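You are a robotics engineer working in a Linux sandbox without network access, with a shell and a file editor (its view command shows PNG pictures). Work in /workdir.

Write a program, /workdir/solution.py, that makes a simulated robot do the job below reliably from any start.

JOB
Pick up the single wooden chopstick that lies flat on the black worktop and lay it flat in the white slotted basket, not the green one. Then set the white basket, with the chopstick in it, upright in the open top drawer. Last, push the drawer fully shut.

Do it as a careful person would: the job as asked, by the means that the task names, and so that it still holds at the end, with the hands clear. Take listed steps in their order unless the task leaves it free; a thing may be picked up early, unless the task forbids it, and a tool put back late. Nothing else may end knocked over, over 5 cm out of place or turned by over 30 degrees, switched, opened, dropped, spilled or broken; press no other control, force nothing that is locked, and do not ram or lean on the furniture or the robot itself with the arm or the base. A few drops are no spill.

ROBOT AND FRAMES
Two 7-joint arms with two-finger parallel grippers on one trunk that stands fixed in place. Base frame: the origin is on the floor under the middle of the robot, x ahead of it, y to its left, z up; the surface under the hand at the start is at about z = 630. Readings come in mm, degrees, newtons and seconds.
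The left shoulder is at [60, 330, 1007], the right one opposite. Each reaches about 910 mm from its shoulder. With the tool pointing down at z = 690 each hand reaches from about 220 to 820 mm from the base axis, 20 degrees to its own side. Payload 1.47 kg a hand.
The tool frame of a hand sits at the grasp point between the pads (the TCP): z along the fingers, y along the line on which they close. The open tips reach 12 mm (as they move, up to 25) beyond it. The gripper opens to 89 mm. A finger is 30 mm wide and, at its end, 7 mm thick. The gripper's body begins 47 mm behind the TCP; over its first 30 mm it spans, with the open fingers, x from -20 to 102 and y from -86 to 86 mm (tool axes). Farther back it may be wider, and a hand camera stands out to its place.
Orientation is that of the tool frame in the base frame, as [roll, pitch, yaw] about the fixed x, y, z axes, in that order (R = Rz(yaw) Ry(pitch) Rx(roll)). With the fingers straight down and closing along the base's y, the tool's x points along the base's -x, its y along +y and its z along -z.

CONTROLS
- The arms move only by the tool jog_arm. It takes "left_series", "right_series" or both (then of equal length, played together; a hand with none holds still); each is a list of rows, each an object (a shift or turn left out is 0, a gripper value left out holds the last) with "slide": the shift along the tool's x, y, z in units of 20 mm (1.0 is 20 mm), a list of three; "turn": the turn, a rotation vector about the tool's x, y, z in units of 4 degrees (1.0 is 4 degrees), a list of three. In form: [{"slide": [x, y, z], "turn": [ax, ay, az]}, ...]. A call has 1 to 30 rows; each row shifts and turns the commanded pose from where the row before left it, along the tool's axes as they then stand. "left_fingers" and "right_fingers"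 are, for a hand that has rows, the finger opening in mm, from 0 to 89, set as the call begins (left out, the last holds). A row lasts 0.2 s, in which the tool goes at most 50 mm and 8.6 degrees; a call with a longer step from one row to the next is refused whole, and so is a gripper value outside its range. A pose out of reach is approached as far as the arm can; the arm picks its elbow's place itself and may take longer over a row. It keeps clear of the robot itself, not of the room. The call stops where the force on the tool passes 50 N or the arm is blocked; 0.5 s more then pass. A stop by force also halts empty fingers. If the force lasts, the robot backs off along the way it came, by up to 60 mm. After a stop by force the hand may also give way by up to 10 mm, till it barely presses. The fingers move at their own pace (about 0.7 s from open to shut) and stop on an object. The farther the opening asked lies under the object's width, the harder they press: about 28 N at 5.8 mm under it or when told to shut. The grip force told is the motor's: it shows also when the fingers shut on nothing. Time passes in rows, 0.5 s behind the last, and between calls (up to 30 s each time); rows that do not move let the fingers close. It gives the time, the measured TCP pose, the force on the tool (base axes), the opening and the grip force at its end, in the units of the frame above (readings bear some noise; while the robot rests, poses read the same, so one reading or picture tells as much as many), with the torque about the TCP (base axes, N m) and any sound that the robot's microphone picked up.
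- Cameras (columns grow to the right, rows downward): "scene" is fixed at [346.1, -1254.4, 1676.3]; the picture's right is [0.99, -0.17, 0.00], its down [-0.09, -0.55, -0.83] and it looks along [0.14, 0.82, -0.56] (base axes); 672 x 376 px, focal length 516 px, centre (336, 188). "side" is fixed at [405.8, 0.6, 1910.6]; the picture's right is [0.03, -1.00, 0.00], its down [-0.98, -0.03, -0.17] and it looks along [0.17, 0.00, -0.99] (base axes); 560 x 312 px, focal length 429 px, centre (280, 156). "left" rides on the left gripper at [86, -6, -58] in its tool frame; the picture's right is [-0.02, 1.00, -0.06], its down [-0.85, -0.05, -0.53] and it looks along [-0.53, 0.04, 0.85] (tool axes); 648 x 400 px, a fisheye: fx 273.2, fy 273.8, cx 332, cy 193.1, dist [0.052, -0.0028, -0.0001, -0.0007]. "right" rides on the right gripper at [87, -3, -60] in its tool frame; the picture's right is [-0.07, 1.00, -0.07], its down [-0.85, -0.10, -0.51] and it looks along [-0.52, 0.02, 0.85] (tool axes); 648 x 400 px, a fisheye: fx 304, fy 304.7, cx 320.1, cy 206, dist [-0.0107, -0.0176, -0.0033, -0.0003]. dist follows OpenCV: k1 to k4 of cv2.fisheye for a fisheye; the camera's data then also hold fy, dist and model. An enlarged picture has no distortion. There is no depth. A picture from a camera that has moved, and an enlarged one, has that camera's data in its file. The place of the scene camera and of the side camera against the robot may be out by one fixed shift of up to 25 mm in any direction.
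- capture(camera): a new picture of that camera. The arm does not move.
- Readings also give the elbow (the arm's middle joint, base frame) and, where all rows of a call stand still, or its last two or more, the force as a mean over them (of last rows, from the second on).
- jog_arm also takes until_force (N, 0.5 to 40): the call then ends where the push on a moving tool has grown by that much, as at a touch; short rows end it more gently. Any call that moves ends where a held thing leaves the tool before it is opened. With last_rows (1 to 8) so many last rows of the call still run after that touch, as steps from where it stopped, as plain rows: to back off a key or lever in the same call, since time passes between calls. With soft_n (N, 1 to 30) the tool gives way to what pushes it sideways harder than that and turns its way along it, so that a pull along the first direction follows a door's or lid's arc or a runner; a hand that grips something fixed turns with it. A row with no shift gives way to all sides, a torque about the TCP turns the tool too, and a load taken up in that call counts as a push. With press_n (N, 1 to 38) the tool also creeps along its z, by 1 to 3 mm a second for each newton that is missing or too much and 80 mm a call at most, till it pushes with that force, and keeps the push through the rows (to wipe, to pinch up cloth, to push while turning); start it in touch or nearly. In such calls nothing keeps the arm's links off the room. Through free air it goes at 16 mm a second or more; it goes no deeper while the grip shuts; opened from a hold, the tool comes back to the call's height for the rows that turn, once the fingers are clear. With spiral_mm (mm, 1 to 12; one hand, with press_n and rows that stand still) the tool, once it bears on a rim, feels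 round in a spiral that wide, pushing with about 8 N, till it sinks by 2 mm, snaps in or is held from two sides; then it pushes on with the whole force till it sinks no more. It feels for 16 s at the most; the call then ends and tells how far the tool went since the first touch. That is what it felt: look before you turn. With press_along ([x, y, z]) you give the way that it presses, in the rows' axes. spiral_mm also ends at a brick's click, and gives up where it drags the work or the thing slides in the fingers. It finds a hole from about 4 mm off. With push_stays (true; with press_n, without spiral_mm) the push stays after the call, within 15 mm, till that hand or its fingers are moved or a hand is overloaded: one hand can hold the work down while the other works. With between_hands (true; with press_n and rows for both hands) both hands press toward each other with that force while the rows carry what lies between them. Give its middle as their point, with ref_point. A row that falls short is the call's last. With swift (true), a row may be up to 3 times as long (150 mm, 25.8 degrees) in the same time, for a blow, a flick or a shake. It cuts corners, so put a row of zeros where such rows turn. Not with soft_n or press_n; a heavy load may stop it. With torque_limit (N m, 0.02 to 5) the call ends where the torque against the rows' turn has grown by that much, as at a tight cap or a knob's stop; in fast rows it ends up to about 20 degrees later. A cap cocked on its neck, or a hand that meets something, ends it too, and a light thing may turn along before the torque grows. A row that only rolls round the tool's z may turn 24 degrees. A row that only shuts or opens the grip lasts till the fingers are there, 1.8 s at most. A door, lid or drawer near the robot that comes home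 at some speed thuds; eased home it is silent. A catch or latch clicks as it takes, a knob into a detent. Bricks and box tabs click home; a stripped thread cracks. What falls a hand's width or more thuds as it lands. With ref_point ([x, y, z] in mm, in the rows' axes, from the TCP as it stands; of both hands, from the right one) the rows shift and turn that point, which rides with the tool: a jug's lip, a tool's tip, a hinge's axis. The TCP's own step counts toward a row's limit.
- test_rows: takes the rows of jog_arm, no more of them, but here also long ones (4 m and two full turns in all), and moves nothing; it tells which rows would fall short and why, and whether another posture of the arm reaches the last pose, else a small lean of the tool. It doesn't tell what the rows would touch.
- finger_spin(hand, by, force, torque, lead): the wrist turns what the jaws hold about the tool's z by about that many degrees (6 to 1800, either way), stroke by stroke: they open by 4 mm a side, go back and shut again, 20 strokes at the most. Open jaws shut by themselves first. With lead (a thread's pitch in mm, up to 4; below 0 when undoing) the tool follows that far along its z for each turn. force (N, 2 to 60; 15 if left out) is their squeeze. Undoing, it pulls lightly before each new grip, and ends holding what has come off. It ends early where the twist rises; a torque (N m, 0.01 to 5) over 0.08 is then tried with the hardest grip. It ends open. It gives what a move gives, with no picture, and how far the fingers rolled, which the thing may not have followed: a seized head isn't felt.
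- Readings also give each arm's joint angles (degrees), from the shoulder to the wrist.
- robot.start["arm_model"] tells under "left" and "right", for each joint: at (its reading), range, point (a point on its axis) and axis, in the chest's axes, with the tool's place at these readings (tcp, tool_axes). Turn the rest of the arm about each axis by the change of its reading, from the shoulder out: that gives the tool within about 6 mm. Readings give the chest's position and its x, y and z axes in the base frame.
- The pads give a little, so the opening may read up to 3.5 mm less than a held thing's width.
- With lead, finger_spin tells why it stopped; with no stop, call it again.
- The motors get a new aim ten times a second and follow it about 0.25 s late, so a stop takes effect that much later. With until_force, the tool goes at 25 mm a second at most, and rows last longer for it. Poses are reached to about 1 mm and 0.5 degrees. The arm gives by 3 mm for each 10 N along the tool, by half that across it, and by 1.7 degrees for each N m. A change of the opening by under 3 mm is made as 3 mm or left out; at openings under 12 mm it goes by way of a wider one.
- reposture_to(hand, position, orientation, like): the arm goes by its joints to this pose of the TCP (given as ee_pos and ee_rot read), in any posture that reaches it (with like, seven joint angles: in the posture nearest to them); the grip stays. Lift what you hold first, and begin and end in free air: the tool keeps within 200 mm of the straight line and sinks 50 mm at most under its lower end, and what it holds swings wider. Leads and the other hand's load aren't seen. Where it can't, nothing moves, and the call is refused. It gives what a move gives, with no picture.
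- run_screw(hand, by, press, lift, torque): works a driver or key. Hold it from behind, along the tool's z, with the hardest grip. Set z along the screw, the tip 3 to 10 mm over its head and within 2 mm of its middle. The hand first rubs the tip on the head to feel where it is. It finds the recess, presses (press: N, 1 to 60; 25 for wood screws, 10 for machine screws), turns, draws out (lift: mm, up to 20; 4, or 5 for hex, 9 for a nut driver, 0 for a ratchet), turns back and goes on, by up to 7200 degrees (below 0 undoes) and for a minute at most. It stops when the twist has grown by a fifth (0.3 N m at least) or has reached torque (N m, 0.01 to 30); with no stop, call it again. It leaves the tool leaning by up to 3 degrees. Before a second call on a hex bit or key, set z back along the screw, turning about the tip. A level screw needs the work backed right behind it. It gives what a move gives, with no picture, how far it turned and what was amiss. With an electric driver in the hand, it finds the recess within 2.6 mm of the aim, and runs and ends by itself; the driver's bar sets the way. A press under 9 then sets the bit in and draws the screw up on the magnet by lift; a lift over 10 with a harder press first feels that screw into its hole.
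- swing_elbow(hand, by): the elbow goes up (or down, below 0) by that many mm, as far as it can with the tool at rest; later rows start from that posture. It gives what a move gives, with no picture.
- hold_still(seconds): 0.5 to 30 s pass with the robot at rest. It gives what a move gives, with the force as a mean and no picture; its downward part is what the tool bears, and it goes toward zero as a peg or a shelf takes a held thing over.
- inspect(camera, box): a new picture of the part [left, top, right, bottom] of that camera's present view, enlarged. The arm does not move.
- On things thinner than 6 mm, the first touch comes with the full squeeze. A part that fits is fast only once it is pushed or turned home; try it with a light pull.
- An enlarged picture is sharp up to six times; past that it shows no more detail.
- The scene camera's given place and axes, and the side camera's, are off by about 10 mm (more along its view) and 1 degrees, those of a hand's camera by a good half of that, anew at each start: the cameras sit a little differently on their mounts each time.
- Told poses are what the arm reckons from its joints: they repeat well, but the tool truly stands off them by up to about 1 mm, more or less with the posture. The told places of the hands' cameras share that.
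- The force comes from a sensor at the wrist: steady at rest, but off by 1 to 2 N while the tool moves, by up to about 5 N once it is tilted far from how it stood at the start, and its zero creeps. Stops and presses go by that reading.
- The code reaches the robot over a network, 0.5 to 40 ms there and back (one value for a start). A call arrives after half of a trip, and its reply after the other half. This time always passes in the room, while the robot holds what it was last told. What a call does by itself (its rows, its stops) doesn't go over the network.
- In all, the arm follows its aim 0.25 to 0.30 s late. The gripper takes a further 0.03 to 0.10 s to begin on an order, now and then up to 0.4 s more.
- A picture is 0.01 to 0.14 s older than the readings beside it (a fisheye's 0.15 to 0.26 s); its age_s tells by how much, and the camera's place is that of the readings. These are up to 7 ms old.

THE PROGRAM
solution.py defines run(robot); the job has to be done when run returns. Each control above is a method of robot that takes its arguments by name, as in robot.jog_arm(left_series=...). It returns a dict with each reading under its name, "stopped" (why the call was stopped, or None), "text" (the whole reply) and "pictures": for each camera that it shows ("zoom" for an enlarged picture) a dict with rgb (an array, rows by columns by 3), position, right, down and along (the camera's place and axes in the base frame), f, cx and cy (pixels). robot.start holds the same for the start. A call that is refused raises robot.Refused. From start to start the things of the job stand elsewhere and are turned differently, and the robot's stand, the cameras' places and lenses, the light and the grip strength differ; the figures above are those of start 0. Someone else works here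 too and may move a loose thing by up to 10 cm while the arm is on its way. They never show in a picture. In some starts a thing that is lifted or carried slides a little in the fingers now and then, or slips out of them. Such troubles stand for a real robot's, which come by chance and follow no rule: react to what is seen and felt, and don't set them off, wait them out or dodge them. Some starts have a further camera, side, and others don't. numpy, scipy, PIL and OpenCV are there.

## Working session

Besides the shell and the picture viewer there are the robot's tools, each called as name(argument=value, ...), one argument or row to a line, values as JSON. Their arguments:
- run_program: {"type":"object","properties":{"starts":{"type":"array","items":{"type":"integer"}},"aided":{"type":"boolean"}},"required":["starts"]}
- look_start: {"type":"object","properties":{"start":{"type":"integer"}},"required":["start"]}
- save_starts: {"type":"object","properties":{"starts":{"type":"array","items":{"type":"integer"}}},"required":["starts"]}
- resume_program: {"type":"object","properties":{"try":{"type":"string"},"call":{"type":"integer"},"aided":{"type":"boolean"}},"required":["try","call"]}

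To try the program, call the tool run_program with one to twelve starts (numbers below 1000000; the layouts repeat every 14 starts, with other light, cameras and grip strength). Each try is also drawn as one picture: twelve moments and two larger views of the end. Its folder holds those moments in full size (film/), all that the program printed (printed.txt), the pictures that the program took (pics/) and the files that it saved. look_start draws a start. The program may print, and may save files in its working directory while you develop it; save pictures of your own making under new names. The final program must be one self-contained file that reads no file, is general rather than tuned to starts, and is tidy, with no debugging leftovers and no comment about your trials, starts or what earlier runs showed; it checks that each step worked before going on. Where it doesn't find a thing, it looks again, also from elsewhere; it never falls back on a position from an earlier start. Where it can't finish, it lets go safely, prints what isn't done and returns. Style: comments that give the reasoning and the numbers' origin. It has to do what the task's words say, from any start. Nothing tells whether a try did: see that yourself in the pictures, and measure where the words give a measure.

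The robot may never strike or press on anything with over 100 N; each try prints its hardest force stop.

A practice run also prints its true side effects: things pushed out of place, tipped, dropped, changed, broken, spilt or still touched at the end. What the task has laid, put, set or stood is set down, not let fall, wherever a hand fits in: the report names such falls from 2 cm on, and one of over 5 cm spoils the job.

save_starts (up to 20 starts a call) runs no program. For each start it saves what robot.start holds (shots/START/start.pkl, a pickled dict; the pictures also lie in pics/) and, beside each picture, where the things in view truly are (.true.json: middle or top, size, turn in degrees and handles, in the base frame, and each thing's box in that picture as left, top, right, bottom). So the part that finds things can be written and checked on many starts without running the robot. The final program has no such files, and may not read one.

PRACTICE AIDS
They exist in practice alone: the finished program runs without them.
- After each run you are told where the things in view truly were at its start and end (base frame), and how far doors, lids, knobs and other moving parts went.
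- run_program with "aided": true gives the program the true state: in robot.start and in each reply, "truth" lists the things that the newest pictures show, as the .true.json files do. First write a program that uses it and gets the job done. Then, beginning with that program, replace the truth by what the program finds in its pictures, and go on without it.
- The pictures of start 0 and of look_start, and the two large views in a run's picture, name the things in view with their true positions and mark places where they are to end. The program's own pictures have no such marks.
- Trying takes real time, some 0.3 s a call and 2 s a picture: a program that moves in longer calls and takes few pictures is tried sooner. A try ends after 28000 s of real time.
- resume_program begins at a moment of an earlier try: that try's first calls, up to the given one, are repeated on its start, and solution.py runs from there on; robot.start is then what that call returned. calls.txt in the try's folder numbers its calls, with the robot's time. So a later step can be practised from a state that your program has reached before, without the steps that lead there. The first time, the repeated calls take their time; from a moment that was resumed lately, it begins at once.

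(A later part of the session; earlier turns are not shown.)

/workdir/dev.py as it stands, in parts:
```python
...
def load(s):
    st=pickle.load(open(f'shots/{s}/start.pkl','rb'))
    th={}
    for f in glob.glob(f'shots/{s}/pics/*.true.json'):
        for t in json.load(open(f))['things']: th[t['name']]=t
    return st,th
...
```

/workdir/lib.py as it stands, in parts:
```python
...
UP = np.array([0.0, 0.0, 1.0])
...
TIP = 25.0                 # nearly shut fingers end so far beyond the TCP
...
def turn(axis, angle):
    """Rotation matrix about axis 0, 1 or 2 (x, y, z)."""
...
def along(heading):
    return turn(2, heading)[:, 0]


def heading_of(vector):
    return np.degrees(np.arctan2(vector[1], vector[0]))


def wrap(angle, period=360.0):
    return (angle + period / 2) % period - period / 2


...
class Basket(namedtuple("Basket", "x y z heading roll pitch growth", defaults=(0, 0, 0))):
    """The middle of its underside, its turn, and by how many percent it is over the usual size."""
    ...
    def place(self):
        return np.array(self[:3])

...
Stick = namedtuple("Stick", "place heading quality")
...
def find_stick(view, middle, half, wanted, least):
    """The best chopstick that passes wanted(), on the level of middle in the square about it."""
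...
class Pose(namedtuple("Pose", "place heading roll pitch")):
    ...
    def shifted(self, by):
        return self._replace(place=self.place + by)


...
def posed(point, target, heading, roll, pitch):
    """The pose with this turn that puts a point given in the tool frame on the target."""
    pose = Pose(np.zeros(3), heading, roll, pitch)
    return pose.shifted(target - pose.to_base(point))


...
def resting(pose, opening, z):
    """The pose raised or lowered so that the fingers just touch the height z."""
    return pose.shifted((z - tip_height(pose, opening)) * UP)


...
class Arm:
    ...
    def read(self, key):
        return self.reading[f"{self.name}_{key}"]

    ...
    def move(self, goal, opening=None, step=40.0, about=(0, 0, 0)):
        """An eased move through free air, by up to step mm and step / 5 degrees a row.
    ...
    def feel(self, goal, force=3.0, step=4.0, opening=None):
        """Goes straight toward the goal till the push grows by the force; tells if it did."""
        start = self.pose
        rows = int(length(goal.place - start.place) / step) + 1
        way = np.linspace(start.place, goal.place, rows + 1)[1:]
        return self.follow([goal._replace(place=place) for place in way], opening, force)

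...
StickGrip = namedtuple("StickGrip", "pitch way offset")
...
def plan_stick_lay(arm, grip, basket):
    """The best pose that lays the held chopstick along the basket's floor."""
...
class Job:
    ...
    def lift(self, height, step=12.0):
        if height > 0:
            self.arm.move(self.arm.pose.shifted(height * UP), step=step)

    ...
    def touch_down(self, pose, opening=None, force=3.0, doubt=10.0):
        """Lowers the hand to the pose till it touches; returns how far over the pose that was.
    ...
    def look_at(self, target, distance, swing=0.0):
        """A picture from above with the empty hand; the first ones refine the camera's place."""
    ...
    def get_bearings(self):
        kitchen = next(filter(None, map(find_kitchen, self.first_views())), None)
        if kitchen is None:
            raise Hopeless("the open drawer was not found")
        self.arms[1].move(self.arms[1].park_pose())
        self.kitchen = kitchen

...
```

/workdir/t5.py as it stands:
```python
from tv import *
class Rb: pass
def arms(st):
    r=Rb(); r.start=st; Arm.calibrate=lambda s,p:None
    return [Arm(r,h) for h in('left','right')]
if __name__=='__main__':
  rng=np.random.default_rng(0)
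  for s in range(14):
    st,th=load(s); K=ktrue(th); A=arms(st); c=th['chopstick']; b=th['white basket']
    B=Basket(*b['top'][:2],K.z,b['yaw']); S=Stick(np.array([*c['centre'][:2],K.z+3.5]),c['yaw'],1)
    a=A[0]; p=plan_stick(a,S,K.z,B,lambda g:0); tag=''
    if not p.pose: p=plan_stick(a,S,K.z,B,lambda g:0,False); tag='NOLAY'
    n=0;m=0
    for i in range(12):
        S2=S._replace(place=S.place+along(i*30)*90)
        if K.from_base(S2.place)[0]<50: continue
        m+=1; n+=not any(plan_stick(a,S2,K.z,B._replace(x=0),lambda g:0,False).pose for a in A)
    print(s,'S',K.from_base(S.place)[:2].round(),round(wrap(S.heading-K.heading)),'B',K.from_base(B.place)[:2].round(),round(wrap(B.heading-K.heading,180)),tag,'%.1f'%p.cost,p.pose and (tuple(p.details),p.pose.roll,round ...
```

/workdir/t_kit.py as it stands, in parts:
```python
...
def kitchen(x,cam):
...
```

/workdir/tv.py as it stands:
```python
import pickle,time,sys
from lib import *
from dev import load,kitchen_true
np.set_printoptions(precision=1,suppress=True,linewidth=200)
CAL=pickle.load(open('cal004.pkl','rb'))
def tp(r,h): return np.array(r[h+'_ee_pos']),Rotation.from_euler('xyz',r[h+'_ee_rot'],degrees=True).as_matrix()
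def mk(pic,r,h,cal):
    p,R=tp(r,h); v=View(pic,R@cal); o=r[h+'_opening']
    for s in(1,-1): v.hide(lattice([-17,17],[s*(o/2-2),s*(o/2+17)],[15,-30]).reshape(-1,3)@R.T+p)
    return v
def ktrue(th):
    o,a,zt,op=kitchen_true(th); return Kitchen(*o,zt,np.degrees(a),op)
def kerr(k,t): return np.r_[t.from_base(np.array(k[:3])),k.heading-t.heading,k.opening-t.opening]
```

```bash
cd /workdir; cat > exp4.py <<'E'

def run(robot):
    L=open('log.txt','w'); np.set_printoptions(precision=1,suppress=True)
    job=Job(robot); job.get_bearings(); arm=job.arm
    c=np.array([417,789,840.]); job.kitchen=job.kitchen._replace(z=840)
    def see():
        return find_stick(job.look_at(c,250),c,240,lambda s:True,0.5)
    t=see()
    for pitch,up,o in [(-35,0,40),(-45,0,40),(-55,0,40),(-45,1.5,40)]:
        out=heading_of(t.place-arm.shoulder); hd=out+wrap(t.heading+90-out,180)
        pose=resting(posed([-15,0,TIP],t.place+20*along(hd),hd,0,pitch),o,840)
        arm.move(pose.shifted(30*UP),o)
        e=job.touch_down(pose,o,doubt=4); job.lift(up)
        hit=arm.feel(arm.pose.shifted(-38*along(hd)),force=10,step=3); f=arm.read('force'); z=arm.pose.place[2]-pose.place[2]
        arm.move(arm.pose.shifted(10*UP+10*along(hd)),step=8)
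        t2=see(); print(pitch,up,o,'early %.1f'%e,hit,f,'%.1f'%z,(t2.place-t.place)@turn(2,hd),'%.1f'%wrap(t2.heading-t.heading),file=L,flush=True); t=t2
E
cat lib.py exp4.py > solution.py; python - <<'E'
from t5 import *
st,th=load(12); K=ktrue(th); A=arms(st); c=th['chopstick']; b=th['white basket']
B=Basket(*b['top'][:2],K.z,b['yaw']); S=Stick(np.array([*c['centre'][:2],K.z+3.5]),c['yaw'],1)
for a in A:
    print(a.name,[(p,o,round(plan_stick_lay(a,StickGrip(p,1,o),B).cost,1)) for p in(0,-10,-20,-28,-35) for o in range(-80,61,20) if plan_stick_lay(a,StickGrip(p,1,o),B).pose])
E
```

```text
left [(0, -80, np.float64(7.0)), (0, -60, np.float64(6.9)), (0, -40, np.float64(6.9)), (0, -20, np.float64(6.8)), (0, 0, np.float64(6.8)), (0, 20, np.float64(6.8)), (0, 40, np.float64(6.9)), (0, 60, np.float64(6.9)), (-10, -40, np.float64(6.9)), (-10, -20, np.float64(6.8)), (-10, 0, np.float64(6.7)), (-10, 20, np.float64(6.7)), (-10, 40, np.float64(6.7)), (-10, 60, np.float64(6.7)), (-20, 20, np.float64(6.8)), (-20, 40, np.float64(6.7)), (-20, 60, np.float64(6.7))]
right [(0, -80, np.float64(6.0)), (0, -60, np.float64(7.0)), (0, 60, np.float64(8.1)), (-10, -80, np.float64(1.3)), (-10, -60, np.float64(2.3)), (-10, -40, np.float64(5.8)), (-10, -20, np.float64(6.8)), (-20, -80, 0.0), (-20, -60, np.float64(0.8)), (-20, -40, np.float64(1.7)), (-20, -20, np.float64(2.8)), (-20, 0, np.float64(5.7)), (-20, 20, np.float64(6.8)), (-28, -80, 0.0), (-28, -60, 0.0), (-28, -40, np.float64(0.1)), (-28, -20, np.float64(1.0)), (-28, 0, np.float64(2.0)), (-28, 20, np.float64(4.6)), (-35, -80, np.float64(0.7)), (-35, -60, np.float64(0.7)), (-35, -40, np.float64(0.7)), (-35, -20, np.float64(0.7)), (-35, 0, np.float64(1.3)), (-35, 20, np.float64(2.3)), (-35, 40, np.float64(6.1))]
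```

run_program(
  starts=[4],
  aided=true,
)

```text
start 4: the program ran to its end; ended at 91 s after 46 calls; force stops 0; side effects: chopstick was dragged, not carried; picture: runs/018_start4/film.png
truly, at the start (base frame, mm): chopstick middle [417.0, 789.0, 843.0], turned -82.0 degrees; white basket top [678.0, 387.0, 844.0], turned -74.0 degrees; slotted basket middle [681.0, 388.0, 864.0], turned -74.0 degrees; top drawer inside top [695.0, 145.0, 620.0], turned -51.0 degrees; top drawer middle [687.0, 138.0, 654.0], slid to 294.7 (shut 0.0, open 420.0)
truly, at the end (base frame, mm): chopstick middle [318.0, 776.0, 843.0], turned -80.0 degrees; white basket top [678.0, 387.0, 844.0], turned -74.0 degrees; slotted basket middle [681.0, 388.0, 864.0], turned -74.0 degrees; top drawer inside top [695.0, 145.0, 620.0], turned -51.0 degrees; top drawer middle [687.0, 138.0, 654.0], slid to 294.7 (shut 0.0, open 420.0); kitchen scale tare button middle [522.0, 949.0, 859.0], slid to -0.0 (shut 0.0, open 2.0); kitchen scale middle [563.0, 1042.0, 849.0], turned -56.0 degrees; slotted basket middle [732.0, 752.0, 864.0], turned -48.0 degrees; sponge middle [345.0, 1108.0, 856.0]
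truly, parts that move: top drawer slides from 0 (shut) to 420 (open) mm: 294.7 at the start, 294.7 to 294.7 on the way, 294.7 at the end; kitchen scale tare button slides from 0 (shut) to 2 (open) mm: -0 at the start, -0 to -0 on the way, -0 at the end
```

```bash
cd /workdir; cat runs/018*/log.txt
```

```text
-35 0 40 early -0.2 False [0.2, 0.1, 0.6] -0.3 [-31.2  -0.4   0. ] -2.9
-45 0 40 early -0.3 False [0.0, 0.3, 0.3] -0.2 [-28.2  -0.1   0. ] 2.9
-55 0 40 early -0.3 True [0.1, 0.3, 0.5] 5.3 [-16.9  -0.4   0. ] 0.5
-45 1.5 40 early -0.3 False [1.9, -0.1, 3.8] 2.8 [-22.1   1.1   0. ] 1.5
```

```bash
cd /workdir && cat build.sh && wc -l parts/*.py && cat parts/10_head.py parts/20_view.py
```

```text
cd /workdir; cat parts/*.py > lib.py; cp lib.py solution.py; [ "$1" = final ] || cat devwrap.py >> solution.py; python -m pyflakes lib.py 2>/dev/null; python -c "import lib"
   93 parts/10_head.py
  201 parts/20_view.py
  329 parts/30_things.py
  214 parts/40_arm.py
  235 parts/50_plan.py
  511 parts/60_job.py
 1583 total
"""Lay the chopstick in the white basket, set the basket in the drawer, shut the drawer.

Lengths are in mm, angles in degrees, forces in N.  The things are found by fitting their
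outlines to the pictures of the hand cameras; the last millimetres of height come by touch.
"""
from collections import namedtuple
from contextlib import suppress
from itertools import product

import cv2
import numpy as np
from scipy.spatial.transform import Rotation

UP = np.array([0.0, 0.0, 1.0])

# The kitchen frame has its origin at the worktop's height over the handle of the shut drawer,
# u (x) into the cabinet and v (y) to the left.  Sizes are triangulated from pictures.
USUAL_WORKTOP_Z = 850.0    # seeds the first fit only; the true height is measured
EDGE_U, EDGE_Z = 16.0, -40.0                      # lower front edge of the worktop
PANEL_OUT, PANEL_IN, PANEL_TOP, PANEL_HALF = 30.0, 47.0, -50.5, 314.5    # front of the drawer
SIDE_IN, SIDE_OUT, SIDE_TOP = 257.0, 272.0, -106.0                       # its side walls
FLOOR_Z = -220.0                                                         # its floor
HANDLE_U, HANDLE_Z, HANDLE_HALF = -5.0, -133.0, 70.0
TRAVEL = 420.0

# The basket, from the middle of its underside, x along it: length, width, corner radius, height.
RIM = (278.0, 106.5, 25.0, 47.0)
FOOT = (262.0, 88.0, 18.0, 2.0)
BASKET_FLOOR, FLOOR_LENGTH = 3.5, 254.0
SLOT_PITCH, SLOT_WIDTH, SLOT_LENGTH, SLOT_Z = 20.4, 7.5, 66.5, 1.5
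WINDOWS = ((6.5, 33.5), (46.5, 73.5), (84.5, 90.5))    # their ends, in each half of a long wall
WINDOW_TOP = 30.5

BASKET_FOUND, BASKET_EXPECTED = 0.66, 0.52    # see basket_quality

# The chopstick is bare tan wood but for a white and blue sleeve on its thick end.
STICK_LENGTH, STICK_RADIUS = 240.0, 3.5
SLEEVE_END = -40.0         # from the middle, toward the tip
TAN = 0.25                 # the wood is at least this much redder (log of red over blue) than grey
STICK_FOUND = 0.72         # share of it borne out; other lines come to 0.55 at the most
STICK_GLIMPSED = 0.4       # enough where it is expected, but partly out of sight

# The arm, from its arm_model: the wrist's middle lies 247 behind the TCP and 76 to the side, and
# is 649 from the shoulder when the elbow is straight.
WRIST_BEHIND, WRIST_ASIDE = 247.0, 76.0
MOST_STRETCH, LEAST_STRETCH = 638.0, 290.0
MOST_TWIST = 150.0         # the last joint turns 175 each way; the rest is for the elbow's swing
TIP = 25.0                 # nearly shut fingers end so far beyond the TCP
WIDE_OPEN = 89.0


class Failed(Exception):
    """A step cannot be finished; the text tells why."""


class Hopeless(Failed):
    """Trying again would not help."""


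def turn(axis, angle):
    """Rotation matrix about axis 0, 1 or 2 (x, y, z)."""
    c, s = np.cos(np.radians(angle)), np.sin(np.radians(angle))
    i, j = (axis + 1) % 3, (axis + 2) % 3
    matrix = np.eye(3)
    matrix[i, i], matrix[i, j], matrix[j, i], matrix[j, j] = c, -s, s, c
    return matrix


def along(heading):
    return turn(2, heading)[:, 0]


def heading_of(vector):
    return np.degrees(np.arctan2(vector[1], vector[0]))


def wrap(angle, period=360.0):
    return (angle + period / 2) % period - period / 2


def length(vectors):
    return np.linalg.norm(vectors, axis=-1)


def unit(vectors):
    return vectors / (length(vectors)[..., None] + 1e-9)


def lattice(*axes):
    """All combinations of the values on the axes, with the coordinates last."""
    return np.stack(np.meshgrid(*axes, indexing="ij"), -1).astype(float)


# ---------------------------------------------------------------------------- pictures

class View:
    """A picture with its camera's model; shift corrects the camera's told place."""

    def __init__(self, picture, shift=0.0):
        self.rgb = cv2.GaussianBlur(picture["rgb"].astype(np.float32), (0, 0), 0.7)
        self.grey = self.rgb.mean(2)
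        # Log brightness makes contrasts independent of exposure; the 12 tames grain in the dark.
        self.log = np.log(self.grey + 12)
        self.redness = np.log((self.rgb[..., 0] + 12) / (self.rgb[..., 2] + 12))
        self.place = np.array(picture["position"]) + shift
        told = np.array([picture["right"], picture["down"], picture["along"]]).T
        self.axes = Rotation.from_matrix(told).as_matrix()
        self.focal = np.array([picture["f"], picture.get("fy", picture["f"])])
        self.centre = np.array([picture["cx"], picture["cy"]])
        self.dist = picture["dist"] if picture.get("model") == "fisheye" else None
        rows, columns = self.grey.shape
        self.clear = np.zeros((rows, columns), np.float32)
        self.clear[3:-3, 3:-3] = 1
        if self.dist is not None:    # a fisheye is black outside a circle as wide as the picture
            offset = lattice(np.arange(rows) - rows / 2, np.arange(columns) - columns / 2)
            self.clear[length(offset) > 0.47 * columns] = 0

    def project(self, points):
        ray = (points - self.place) @ self.axes
        if self.dist is None:
            return ray[..., :2] / np.maximum(ray[..., 2:], 1e-3) * self.focal + self.centre
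        radius = np.hypot(ray[..., 0], ray[..., 1]) + 1e-9
        angle = np.minimum(np.arctan2(radius, ray[..., 2]), 1.4)
        bent = angle * np.polyval([*self.dist[::-1], 1.0], angle * angle)
        return ray[..., :2] * (bent / radius)[..., None] * self.focal + self.centre

    def sample(self, image, pixels):
        grid = np.clip(pixels, -9, 9999).astype(np.float32).reshape(-1, pixels.shape[-2], 2)
        values = [cv2.remap(image, grid[i:i + 30000], None, cv2.INTER_LINEAR)
                  for i in range(0, len(grid), 30000)]    # remap takes under 32767 rows
        return np.concatenate(values).reshape(pixels.shape[:-1] + image.shape[2:])

    def at(self, image, points):
        return self.sample(image, self.project(points))

    def sees(self, points):
        return self.at(self.clear, points) > 0.99

    def hide(self, corners):
        """Marks what lies behind the convex body with these corners as unseen."""
        hull = cv2.convexHull(np.clip(self.project(corners), -999, 1999).astype(np.int32))
        cv2.fillConvexPoly(self.clear, hull, 0.0)


class Overhead:
    """A picture laid on a level square about a point, to be searched at any heading."""

    def __init__(self, view, image, middle, half, step):
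        self.middle, self.step, self.n = middle, step, int(half / step)
        ticks = np.arange(-self.n, self.n + 1) * step
        self.points = lattice(ticks, ticks, [0])[:, :, 0] + middle
        pixels = view.project(self.points)
        self.image = view.sample(image, pixels)
        self.seen = (view.sample(view.clear, pixels) > 0.99).astype(np.float32)

    def turned(self, image, heading):
        """The image with its first index running along the heading."""
        matrix = cv2.getRotationMatrix2D((self.n, self.n), -float(heading), 1)
        return cv2.warpAffine(image, matrix, image.shape[1::-1])

    def mean(self, image, long, wide, ahead=0.0, aside=0.0):
        """At each place, the mean over a box that lies so far ahead of it and to its left."""
        size = [2 * int(side / self.step / 2) + 1 for side in (wide, long)]
        shift = np.float32([[1, 0, -aside / self.step], [0, 1, -ahead / self.step]])
        return cv2.warpAffine(cv2.blur(image, size, borderType=cv2.BORDER_CONSTANT), shift,
                              image.shape[1::-1])

    def best(self, score, headings, count, apart):
        """The places and headings where score(heading), a turned image, is highest."""
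        peaks = []
        for heading in headings:
            image = score(heading)
            for _ in range(count):
                _, value, _, (column, row) = cv2.minMaxLoc(image)
                offset = np.array([row - self.n, column - self.n, 0]) * self.step
                peaks.append((value, self.middle + turn(2, heading) @ offset, heading))
                cv2.circle(image, (column, row), int(apart / self.step), 0.0, -1)
        kept = []
        for value, place, heading in sorted(peaks, key=lambda peak: -peak[0]):
            if value > 0 and all(length(place - other) > apart for other, _ in kept):
                kept.append((place, heading))
        return kept[:count]


# Points on a thing's edges, the edges' directions, the side that is brighter (0 if either may
# be), and whether the thing itself leaves each in sight.
Edges = namedtuple("Edges", "points tangents bright shown")


def cross_sections(view, edges, offsets):
    """Brightness across the edges in sight, turned so that it should rise along the offsets."""
    pixels = view.project(edges.points)
    used = edges.shown & (view.sample(view.clear, pixels) > 0.99)
    normals = unit(view.project(edges.points + edges.tangents) - pixels)[:, ::-1] * [-1, 1]
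    side = np.sign(((view.project(edges.points + edges.bright) - pixels) * normals).sum(1))
    normals[side < 0] *= -1
    profiles = view.sample(view.grey, pixels[:, None] + normals[:, None] * offsets[:, None])
    return profiles, side == 0, used, pixels, normals


def edge_strength(view, edges):
    """Sum of the contrasts across the edges, each capped so that no few can dominate."""
    profiles, either, used, _, _ = cross_sections(view, edges, np.array([-2.0, 2.0]))
    step = np.diff(np.log(profiles + 12))[:, 0]
    return np.clip(np.where(either, abs(step), step), 0, 0.3)[used].sum()


def edge_offsets(view, edges, reach):
    """How many pixels off each edge the picture's steepest step lies, and how clear that is."""
    offsets = np.arange(-reach - 1, reach + 1.1, 0.5)
    profiles, either, used, pixels, normals = cross_sections(view, edges, offsets)
    slope = profiles[:, 2:] - profiles[:, :-2]
    slope[either] = abs(slope[either])
    nearness = np.exp(-0.5 * (offsets[1:-1] / reach) ** 2)
    peak = np.clip((slope * nearness).argmax(1), 1, slope.shape[1] - 2)
    each = np.arange(len(peak))
    before, top, after = (slope[each, peak + i] for i in (-1, 0, 1))
    vertex = np.clip(0.5 * (before - after) / np.minimum(before - 2 * top + after, -1e-6), -1, 1)
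    clarity = np.clip(top / (profiles[each, peak + 1] + 15) / 0.08, 0, 1)    # 8 % a pixel is sharp
    return offsets[peak + 1] + 0.5 * vertex, clarity * used, used, pixels, normals


def fit_edges(view, model, guess, spread, reaches=(10, 7, 5, 3, 2, 2)):
    """Robust least-squares fit of model(values, camera's place) -> Edges to the view.

    spread tells how far each value may be from its guess (0 holds it fixed).  The search across
    the edges narrows from round to round by the given reaches in pixels.
    """
    guess, spread = np.array(guess, float), np.array(spread, float)
    values, free = guess.copy(), np.flatnonzero(spread)
    for reach in reaches:
        errors, clarity, _, pixels, normals = edge_offsets(view, model(values, view.place), reach)
        nudged = [model(values + 0.01 * np.eye(len(values))[i], view.place).points for i in free]
        slopes = ((view.project(np.array(nudged)) - pixels) * normals).sum(2).T / 0.01
        prior, step = spread[free] ** -2, np.zeros(len(free))
        for _ in range(5):
            weighted = slopes.T * clarity ** 2 / (1 + (4 * (errors - slopes @ step) / reach) ** 2)
            step = np.linalg.solve(weighted @ slopes + np.diag(prior),
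                                   weighted @ errors - prior * (values - guess)[free])
        values[free] += step
    return values


def edge_hits(view, edges, within):
    """Which edge points the picture bears out within so many pixels, and which are in sight."""
    error, clarity, used, _, _ = edge_offsets(view, edges, within + 2)
    return (abs(error) < within) & (clarity > 0.4), used


def share(hits, used):
    """Share of hits; the 6 keeps a handful of points in sight from passing as a match."""
    return hits.sum() / (used.sum() + 6)


def lines(*segments):
    """Edge points, directions and bright sides of segments (start, end, count, bright side)."""
    parts = [(np.linspace(start, end, count), np.tile(unit(np.subtract(end, start)), (count, 1)),
              np.tile(bright, (count, 1))) for start, end, count, bright in segments]
    return [np.vstack(column).astype(float) for column in zip(*parts)]


def camera_shift(pictures):
    """A hand camera's true place less its told one, in tool axes, by where it sees the fingers.

    pictures: (picture, TCP, tool axes, opening) with the fingers wide open.  The mounts are off
    by up to some 20 mm, far more than the job allows, but the fingers' shape is known: 30 wide,
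    7 thick at the end, reaching 12 beyond the TCP.
    """
    def score(shifts, picture, tcp, axes, opening):
        segments = []
        for side in (1, -1):
            inner, outer = side * opening / 2, side * (opening / 2 + 7)
            segments += [([14.8, outer, 11], [14.8, outer, -1], 6, 0),
                         ([14.8, inner + side * 2.5, 11.7], [14.8, outer - side * 1.5, 11.7], 3, 0),
                         ([-11, inner, 11.7], [11, inner, 11.7], 9, 0),
                         ([-14.8, inner, 8], [-14.8, inner, -20], 10, 0)]
        points, tangents, _ = lines(*segments)
        view = View(picture)
        gradient = np.dstack(np.gradient(cv2.GaussianBlur(view.log, (0, 0), 0.7))[::-1])
        way = unit(view.project((points + tangents) @ axes.T + tcp)
                   - view.project(points @ axes.T + tcp))
        seen = view.at(gradient, (points - shifts[:, None]) @ axes.T + tcp)
        across, lengthwise = (abs((seen * v).sum(2)) for v in (way[:, ::-1] * [-1, 1], way))
        return np.tanh(np.maximum(across - lengthwise, 0) / 0.1).mean(1)

    best = np.zeros(3)
    for half, step in ((24, 1.5), (2, 0.5), (0.5, 0.25)):
        ticks = np.arange(-half, half + 0.1, step)
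        shifts = lattice(ticks, ticks, ticks).reshape(-1, 3) + best
        doubt = 0.2 * (length(shifts) / 25) ** 2    # of two like matches the smaller shift wins
        best = shifts[(sum(score(shifts, *shot) for shot in pictures) - doubt * (half > 2)).argmax()]
    return best
```

```bash
cd /workdir && cat parts/40_arm.py parts/50_plan.py
```

```text
# ---------------------------------------------------------------------------- the arms

class Pose(namedtuple("Pose", "place heading roll pitch")):
    """A TCP pose.  heading points to the camera's side of the hand; with no roll and pitch the
    fingers point down.  A pitch below 0 swings them toward the heading, a roll over 0 to its left.
    """

    @property
    def axes(self):
        return turn(2, self.heading) @ turn(0, self.roll) @ turn(1, self.pitch) * [1, -1, -1]

    def to_base(self, points):
        return np.asarray(points, float) @ self.axes.T + self.place

    def from_base(self, points):
        return (points - self.place) @ self.axes

    def shifted(self, by):
        return self._replace(place=self.place + by)


def pose_from(place, axes):
    angles = Rotation.from_matrix(axes * [1, -1, -1]).as_euler("ZXY", degrees=True)
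    return Pose(np.array(place), *angles)


def posed(point, target, heading, roll, pitch):
    """The pose with this turn that puts a point given in the tool frame on the target."""
    pose = Pose(np.zeros(3), heading, roll, pitch)
    return pose.shifted(target - pose.to_base(point))


def tip_reach(opening):
    """How far the fingers end beyond the TCP; they swing on links."""
    return np.interp(opening, [25, 40, 60, WIDE_OPEN], [TIP, 24.2, 20.7, 12.0])


def tip_height(pose, opening):
    """The height of the fingers' lowest corner."""
    corners = lattice([-15, 15], [-opening / 2 - 7, opening / 2 + 7], [tip_reach(opening)])
    return pose.to_base(corners)[..., 2].min()


def resting(pose, opening, z):
    """The pose raised or lowered so that the fingers just touch the height z."""
    return pose.shifted((z - tip_height(pose, opening)) * UP)


def hand_spheres(opening):
    """The hand at openings up to 50 as spheres (x, y, z, radius), measured from pictures of it."""
    half = opening / 2
    blocks = (([-11, 0, 11], half + 3.5, [21], 4), ([-8, 8], half + 7, [8, -4, -16], 7),  # fingers
              ([-7, 7], half + 20, [-28], 8), ([-7, 7], 0.9 * half + 44, [-44], 8),      # knuckles
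              ([-18, 0, 18], 40, [-60, -80, -100], 12), ([-18, 18], 15, [-60, -80], 12),  # body
              ([-21, 0, 21], 32, [-120, -140], 16), ([0], 0, [-130, -160, -190], 38),
              ([-45], 8, [-88, -102, -116], 11),                     # box opposite the camera
              ([88], 6, [-70], 19), ([60], 0, [-98], 12))            # camera and its stalk
    return np.vstack([lattice(xs, sorted({y, -y}), zs, [r]).reshape(-1, 4) for xs, y, zs, r in blocks])


class Arm:
    """One arm: where it can go, how to get there, and its camera."""

    def __init__(self, robot, name):
        self.robot, self.name, self.reading = robot, name, robot.start
        self.side = 1 if name == "left" else -1
        self.shoulder = np.array(robot.start["chest position"]) + [60, 330 * self.side, 0]
        self.finger_pictures, self.camera_shift = [], np.zeros(3)
        self.calibrate(robot.start["pictures"][name])

    def read(self, key):
        return self.reading[f"{self.name}_{key}"]

    @property
    def pose(self):
        axes = Rotation.from_euler("xyz", self.read("ee_rot"), degrees=True).as_matrix()
        return pose_from(self.read("ee_pos"), axes)

    @property
    def holds(self):
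        """The basket's wall reads 2.7 thick, the chopstick 5 to 8, and nothing reads 0."""
        return 1.2 < self.read("opening") < 11

    def flange(self, pose):
        return pose.to_base([0, 0, -WRIST_BEHIND])

    def stretch(self, pose):
        """From the shoulder to the wrist's middle, which the arm turns toward the shoulder."""
        x, y, z = pose.from_base(self.shoulder)
        return np.hypot(np.hypot(x, y) - WRIST_ASIDE, z + WRIST_BEHIND)

    def twist(self, pose):
        """About the last joint's angle: 0 with the camera on the side away from the shoulder."""
        x, y, _ = pose.from_base(self.shoulder)
        return np.degrees(np.arctan2(-y, -x))

    def strain(self, pose):
        """A cost that grows toward the arm's limits, and is infinite beyond them."""
        stretch, twist = self.stretch(pose), abs(self.twist(pose))
        if not LEAST_STRETCH < stretch < MOST_STRETCH or twist > MOST_TWIST:
            return np.inf
        return max(stretch - MOST_STRETCH + 30, 0) / 15 + max(twist - 110, 0) / 30

    def in_reach(self, pose):
        """The pose, moved level as far as it takes to be in reach and 260 off the shoulder."""
        gap = (self.shoulder - self.flange(pose)) * [1, 1, 0]
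        inward = unit(gap)
        pose = pose.shifted(inward * min(length(gap) - 260, 0))
        for _ in range(4):
            pose = pose.shifted(inward * max(self.stretch(pose) - MOST_STRETCH - 2, 0))
        return pose

    def unwound(self, start, goal):
        """The goal, its heading counted so that the last joint stays off its stops on the way."""
        joint = self.side * self.read("joint angles")[6]
        twist = joint + wrap(self.twist(start) - joint)
        bearings = [heading_of(self.flange(pose) - self.shoulder) for pose in (start, goal)]
        rough = start.heading + self.twist(goal) - twist + wrap(bearings[1] - bearings[0])
        return goal._replace(heading=rough + wrap(goal.heading - rough))

    def jog(self, rows, opening=None, **options):
        if opening is not None:
            options[f"{self.name}_fingers"] = float(opening)
        try:
            self.reading = self.robot.jog_arm(**{f"{self.name}_series": rows}, **options)
        except self.robot.Refused as refusal:
            raise Failed(f"a move of the {self.name} arm was refused: {refusal}") from refusal
        return self.reading["stopped"]

    def follow(self, poses, opening=None, until_force=None):
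        """Goes through the poses, a row each.  Tells whether it was stopped by the touch asked."""
        options = {"until_force": until_force} if until_force else {}
        for first in range(0, len(poses), 30):
            rows, before = [], self.pose
            for pose in poses[first:first + 30]:
                twist = Rotation.from_matrix(before.axes.T @ pose.axes).as_rotvec(degrees=True)
                rows.append({"slide": (before.from_base(pose.place) / 20).tolist(),
                             "turn": (twist / 4).tolist()})
                before = pose
            stopped = self.jog(rows, opening, **options)
            if stopped and until_force and "as much as was asked" in stopped:
                return True
            if stopped:
                raise Failed(f"the {self.name} arm was stopped: {stopped}")
        return False

    def move(self, goal, opening=None, step=40.0, about=(0, 0, 0)):
        """An eased move through free air, by up to step mm and step / 5 degrees a row.

        The point about (tool frame) goes straight, but for bending round what is out of reach.
        """
        ends = (self.pose, self.unwound(self.pose, goal))
        line = np.linspace(*(np.r_[pose.to_base(about), pose[1:]] for pose in ends), 40)[1:]
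        poses = [ends[0], *(self.in_reach(posed(about, w[:3], *w[3:])) for w in line)]
        way = np.array([np.r_[pose.place, pose[1:]] for pose in poses])
        steps = np.diff(way, axis=0)
        gone = np.r_[0, np.cumsum(np.maximum(length(steps[:, :3]), 5 * length(steps[:, 3:])))]
        rows = np.pi / 2 * gone[-1] / step    # easing makes the longest row pi / 2 of the mean
        legs = int(rows / 28) + 1
        eased = (1 - np.cos(np.linspace(0, np.pi, int(rows / legs) + 3)[1:])) / 2
        for leg in range(legs):
            stops = np.array([np.interp((leg + eased) / legs * gone[-1], gone, w) for w in way.T]).T
            self.follow([Pose(w[:3], *w[3:]) for w in stops], opening)
        if length(self.pose.place - way[-1, :3]) > 15:
            raise Failed(f"the {self.name} arm did not get where it was sent")

    def feel(self, goal, force=3.0, step=4.0, opening=None):
        """Goes straight toward the goal till the push grows by the force; tells if it did."""
        start = self.pose
        rows = int(length(goal.place - start.place) / step) + 1
        way = np.linspace(start.place, goal.place, rows + 1)[1:]
        return self.follow([goal._replace(place=place) for place in way], opening, force)

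    def set_fingers(self, opening):
        self.jog([{}] * 3, opening)

    def calibrate(self, picture):
        pose = self.pose
        self.finger_pictures.append((picture, pose.place, pose.axes, self.read("opening")))
        self.camera_shift = camera_shift(self.finger_pictures)

    def view_of(self, picture):
        """The view of a picture taken in the present pose, without what the fingers cover."""
        pose, half = self.pose, self.read("opening") / 2
        view = View(picture, pose.axes @ self.camera_shift)
        tip = tip_reach(2 * half)
        for side in (1, -1):
            view.hide(pose.to_base([[x, side * (half + y), tip + z] for x in (-16, 16)
                                    for y, z in ((-1, 1), (9, 1), (-1, -45), (14, -45))]))
        return view

    def look(self, calibrate=False):
        # A picture is up to 0.26 s old and the arm trails by 0.3 s, so it is let settle first.
        self.jog([{}])
        picture = self.robot.capture(camera=self.name)["pictures"][self.name]
        if calibrate:
            self.calibrate(picture)
        return self.view_of(picture)

    def look_pose(self, target, distance, swing=0.0):
        """The camera aimed at the target, from as nearly straight above as the arm reaches."""
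        heading = heading_of(target - self.shoulder) + swing
        for pitch in range(-30, -71, -5):    # the camera is tilted by 30 against the fingers
            pose = posed([87 - 0.5 * distance, 0, 0.866 * distance - 60], target, heading, 0, pitch)
            if self.stretch(pose) < MOST_STRETCH - 15:
                break
        return pose

    def park_pose(self):
        """Beside its own shoulder, high and out of the other arm's way."""
        bearing = 70 * self.side
        return Pose(self.shoulder + 330 * along(bearing) + 120 * UP, bearing - 110 * self.side, 0, 0)


# ---------------------------------------------------------------------------- planning

def box_distance(points, low, high):
    """From points to a box with these corners; below 0 inside it."""
    outside = np.maximum(np.subtract(low, points), np.subtract(points, high))
    return length(np.maximum(outside, 0)) + np.minimum(outside.max(-1), 0)


def basket_clearance(pose, spheres, basket):
    """The hand's least distance from the basket's walls, taken 8 thick for the tabs on them."""
    points = basket.from_base(pose.to_base(spheres[:, :3]))
    rise = np.clip(points[:, 2] / RIM[3], 0, 1)[:, None]
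    long, wide, radius, _ = (FOOT + rise * np.subtract(RIM, FOOT)).T
    core = np.stack([long / 2 - radius, wide / 2 - radius], 1)
    aside = box_distance(points[:, :2], -core, core) - radius
    return (np.hypot(np.maximum(abs(aside - 2) - 4, 0), np.maximum(points[:, 2] - RIM[3] - 1, 0))
            - spheres[:, 3]).min()


def tightness(clearance, least, ample):
    """A cost that grows as a clearance shrinks from ample, and is infinite under the least."""
    return np.inf if clearance < least else 4 * max(ample - clearance, 0) / (ample - least)


Choice = namedtuple("Choice", "cost pose details", defaults=(None, None))
NO_CHOICE = Choice(np.inf)


def cheapest(choices):
    return min([NO_CHOICE, *choices], key=lambda choice: choice.cost)


# How the chopstick is held: the hand's pitch, +1 if the tip points to the camera's side and -1 if
# the sleeve does, and how far from its middle toward that side the fingers hold it.
StickGrip = namedtuple("StickGrip", "pitch way offset")


def pinch_point(pitch):
    """Where the held chopstick's axis is in the tool frame: a pitched hand grips by a corner."""
    return np.array([max(pitch / 2, -8), 0, TIP - 3])


def stick_middle(grip):
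    """Where the held chopstick's middle is in the tool frame."""
    return pinch_point(grip.pitch) - grip.offset * turn(1, grip.pitch)[:, 0]


def landmark_in_sight(grip):
    """Whether the camera sees an end of the bare wood of the held chopstick, with room to slip."""
    lean = np.radians(-grip.pitch)
    camera = np.array([87, 82]) - [pinch_point(grip.pitch)[0], 0]    # ahead of and over the pinch
    ahead, over = camera @ [[np.cos(lean), np.sin(lean)], [-np.sin(lean), np.cos(lean)]]
    farthest = ahead + over * np.tan(lean + np.radians(4))    # its picture ends 4 degrees on
    return any(32 < grip.way * mark - grip.offset < farthest - 10
               for mark in (SLEEVE_END, STICK_LENGTH / 2))


def plan_stick_pick(arm, grip, stick, level, basket):
    """The best pose to take the chopstick in; details is the opening to come down with.

    For more reach the hand may roll a little, or else stand askew, as shutting turns the
    chopstick.  With more, or both at once, the fingers' sloping ends would wedge it down.
    """
    heading = stick.heading + 90 - 90 * grip.way
    target = stick.place + grip.offset * along(heading)
    choices = []
    most_skew = min(-grip.pitch / 2, 15) if grip.pitch else 36
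    for roll, skew in (*product((0, 6, -6, 12, -12), [0]),
                       *product([0], most_skew * np.array([0.5, -0.5, 1, -1]))):
        opening = 22 + 0.65 * abs(skew)    # a finger is 30 wide
        pose = posed(pinch_point(grip.pitch), target, heading + skew, roll, grip.pitch)
        pose = resting(pose, opening, level)
        cost = arm.strain(pose) + (roll / 8) ** 2 + 2 * (skew / most_skew) ** 2
        if cost < cheapest(choices).cost:
            cost += tightness(basket_clearance(pose, hand_spheres(opening), basket), 2, 10)
            choices.append(Choice(cost, pose, opening))
    return cheapest(choices)


LAY_OPENING = 16.0


def plan_stick_lay(arm, grip, basket):
    """The best pose that lays the held chopstick along the basket's floor."""
    choices = []
    for flip, roll, aside in product((0, 180), (0, 8, -8, 15, -15), (0, 10, -10)):
        heading = basket.heading + flip
        target = basket.to_base([0, aside, BASKET_FLOOR]) + grip.offset * along(heading)
        pose = posed(pinch_point(grip.pitch), target + STICK_RADIUS * UP, heading, roll, grip.pitch)
        pose = resting(pose, 2 * STICK_RADIUS, target[2])
        cost = arm.strain(pose) + abs(roll) / 8 + abs(aside) / 20
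        if cost < cheapest(choices).cost:
            cost += tightness(basket_clearance(pose, hand_spheres(LAY_OPENING), basket), 2, 10)
            choices.append(Choice(cost, pose))
    return cheapest(choices)


def plan_stick(arm, stick, level, basket, extra_cost, with_lay=True):
    """The best grip (in details) that serves both to pick the chopstick up and to lay it in."""
    best = NO_CHOICE
    for grip in map(StickGrip._make, product((0, -10, -20, -28, -35), (1, -1), range(-80, 61, 20))):
        cost = -grip.pitch / 15 + abs(grip.offset) / 50 + extra_cost(grip)
        if cost < best.cost and landmark_in_sight(grip):
            cost += plan_stick_lay(arm, grip, basket).cost if with_lay else 0
            if cost < best.cost:
                pick = plan_stick_pick(arm, grip, stick, level, basket)
                best = cheapest([best, Choice(cost + pick.cost, pick.pose, grip)])
    return best


# How the basket is held: the bearing of the pinched wall from its middle (0 and 180 are the
# ends), +1 or -1 for the way along that wall that the camera is on, how far that way from the
# wall's middle the fingers hold it, and the hand's pitch.
BasketGrip = namedtuple("BasketGrip", "wall way offset pitch")
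WALL_LEAN = 8.3
WALL_OPENING = 22.0
CARRY_HEIGHT = 30.0        # clears the worktop and the drawer's front, and is no height to fall


def wall_pose(grip, basket):
    """The pose that pinches the wall's top 30 mm, the pads leaning as the wall does."""
    half = (RIM[1] if grip.wall % 180 else RIM[0]) / 2
    z = RIM[3] - 29 + 15 * np.sin(np.radians(-grip.pitch))    # no corner reaches the chopstick
    outward = half - 1 - (RIM[3] - z) * np.tan(np.radians(WALL_LEAN))
    tips = basket.to_base(turn(2, grip.wall) @ [outward, grip.way * grip.offset, z])
    return posed([0, 0, TIP], tips, basket.heading + grip.wall + 90 * grip.way,
                 WALL_LEAN * grip.way, grip.pitch)


def basket_grips():
    """Grips with their own costs; the fingers keep to the straight wall, between its tabs."""
    for grip in map(BasketGrip._make, product((90, 270, 0, 180), (1, -1), (0, 20, -20, 38, -38),
                                              (0, -10, 10, -20, -30))):
        lean, long_wall = np.radians(-grip.pitch), grip.wall % 180 > 0
        at_rim = abs(grip.offset - 22 * np.tan(lean)) + 15 / np.cos(lean)
        if at_rim < (56 if long_wall else 29):
            yield grip, abs(grip.pitch) / 15 + abs(grip.offset) / 40 + 2.5 * (not long_wall)


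class Hold(namedtuple("Hold", "pose basket")):
    """A pose of the hand, and where the basket that it holds is then."""

    def pose_for(self, goal):
        spin = goal.axes @ self.basket.axes.T
        return pose_from(goal.place + spin @ (self.pose.place - self.basket.place),
                         spin @ self.pose.axes)

    def basket_at(self, pose):
        axes = pose.axes @ self.pose.axes.T @ self.basket.axes
        return Basket(*pose.to_base(self.pose.from_base(self.basket.place)),
                      *Rotation.from_matrix(axes).as_euler("ZXY", degrees=True), self.basket.growth)


def plan_drawer_place(arm, hold, kitchen):
    """The best pose to set the basket on the drawer's floor from straight above, its length across
    the drawer; details is the basket there."""
    front = PANEL_IN - kitchen.opening
    obstacles = [([EDGE_U - 3, -2000, -999], [999, 2000, 0]),    # the worktop and all under it
                 ([front - 17, -PANEL_HALF, -999], [front, PANEL_HALF, PANEL_TOP]),
                 ([front, SIDE_IN, -999], [999, SIDE_OUT, SIDE_TOP]),
                 ([front, -SIDE_OUT, -999], [999, -SIDE_IN, SIDE_TOP])]
    spots = lattice(np.arange(front + 85, EDGE_U - 60, 5), np.arange(-80, 81, 20), [FLOOR_Z])
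    spots = spots.reshape(-1, 3)
    choices = []
    for flip in (90, -90):
        there = Basket(*kitchen.to_base([0, 0, 0]), kitchen.heading + flip)
        hand = hold.pose_for(there)
        spheres = hand_spheres(WALL_OPENING)
        points = np.vstack([hand.to_base(spheres[:, :3]), hand.to_base(spheres[:, :3] - [0, 0, 35]),
                            there.to_base(RIM_POINTS[::3])])
        radii = np.r_[spheres[:, 3], spheres[:, 3], np.full(len(RIM_POINTS[::3]), 6)]    # 6: tabs
        points = kitchen.from_base(points) + spots[:, None]
        clearances = np.min([box_distance(points, *box) - radii for box in obstacles], (0, 2))
        for spot, clearance in zip(spots, clearances):
            cost = tightness(clearance, 7, 30) + abs(spot[1]) / 150
            if cost < cheapest(choices).cost:
                goal = Basket(*kitchen.to_base(spot), there.heading)
                end = hold.pose_for(goal)
                cost += max(arm.strain(end), arm.strain(end.shifted((CARRY_HEIGHT - FLOOR_Z) * UP)))
                choices.append(Choice(cost + abs(arm.twist(end) - arm.twist(hold.pose)) / 120, end, goal))
    return cheapest(choices)


def plan_worktop_place(arm, hold, spot):
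    """The better of the two poses that set the basket on the spot; details is the basket there."""
    choices = []
    for flip in (0, 180):
        goal = spot._replace(heading=spot.heading + flip)
        end = hold.pose_for(goal)
        cost = arm.strain(end) + abs(arm.twist(end) - arm.twist(hold.pose)) / 120
        choices.append(Choice(cost, end, goal))
    return cheapest(choices)


def plan_basket(arm, basket, plan_place, extra_cost):
    """The best grip (in details) for which plan_place(arm, hold) has a place as well."""
    picks = []
    for grip, cost in basket_grips():
        pose = wall_pose(grip, basket)
        picks.append(Choice(cost + arm.strain(pose) + extra_cost(grip), pose, grip))
    best = NO_CHOICE
    for pick in sorted(picks, key=lambda choice: choice.cost):
        if pick.cost < best.cost:
            cost = pick.cost + plan_place(arm, Hold(pick.pose, basket)).cost
            best = cheapest([best, pick._replace(cost=cost)])
    return best


PUSH_Z = -85.0             # between the top of the drawer's front and its handle
PUSH_POINT = (15, 0, TIP - 1)    # the edge of the fingertips that leads


def push_pose(kitchen, v, skew, opening):
    """Shut fingertips on the drawer's front when it is so far open.

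    Near the robot there is room only for a steep hand; at the end it must lie nearly level to
    pass under the worktop's overhang.
    """
    pitch = np.interp(opening, [70, 270], [-70, -20])
    return posed(PUSH_POINT, kitchen.to_base([PANEL_OUT - opening, v, PUSH_Z]),
                 kitchen.heading + skew, 0, pitch)


def plan_push(arm, kitchen):
    """The line to push along, as near the handle as the arm allows; details are v and the skew."""
    other_shoulder = arm.shoulder - [0, 660 * arm.side, 0]
    choices = []
    for v, skew in product(range(-240, 241, 40), (0, 15, -15, 30, -30)):
        poses = [push_pose(kitchen, v, skew, o) for o in np.linspace(kitchen.opening + 35, -5, 8)]
        room = min(length(arm.flange(pose) - other_shoulder) for pose in poses)
        cost = max(map(arm.strain, poses)) + tightness(room, 220, 330) + abs(v) / 100 + abs(skew) / 15
        choices.append(Choice(cost, poses[0], (v, skew)))
    return cheapest(choices)
```

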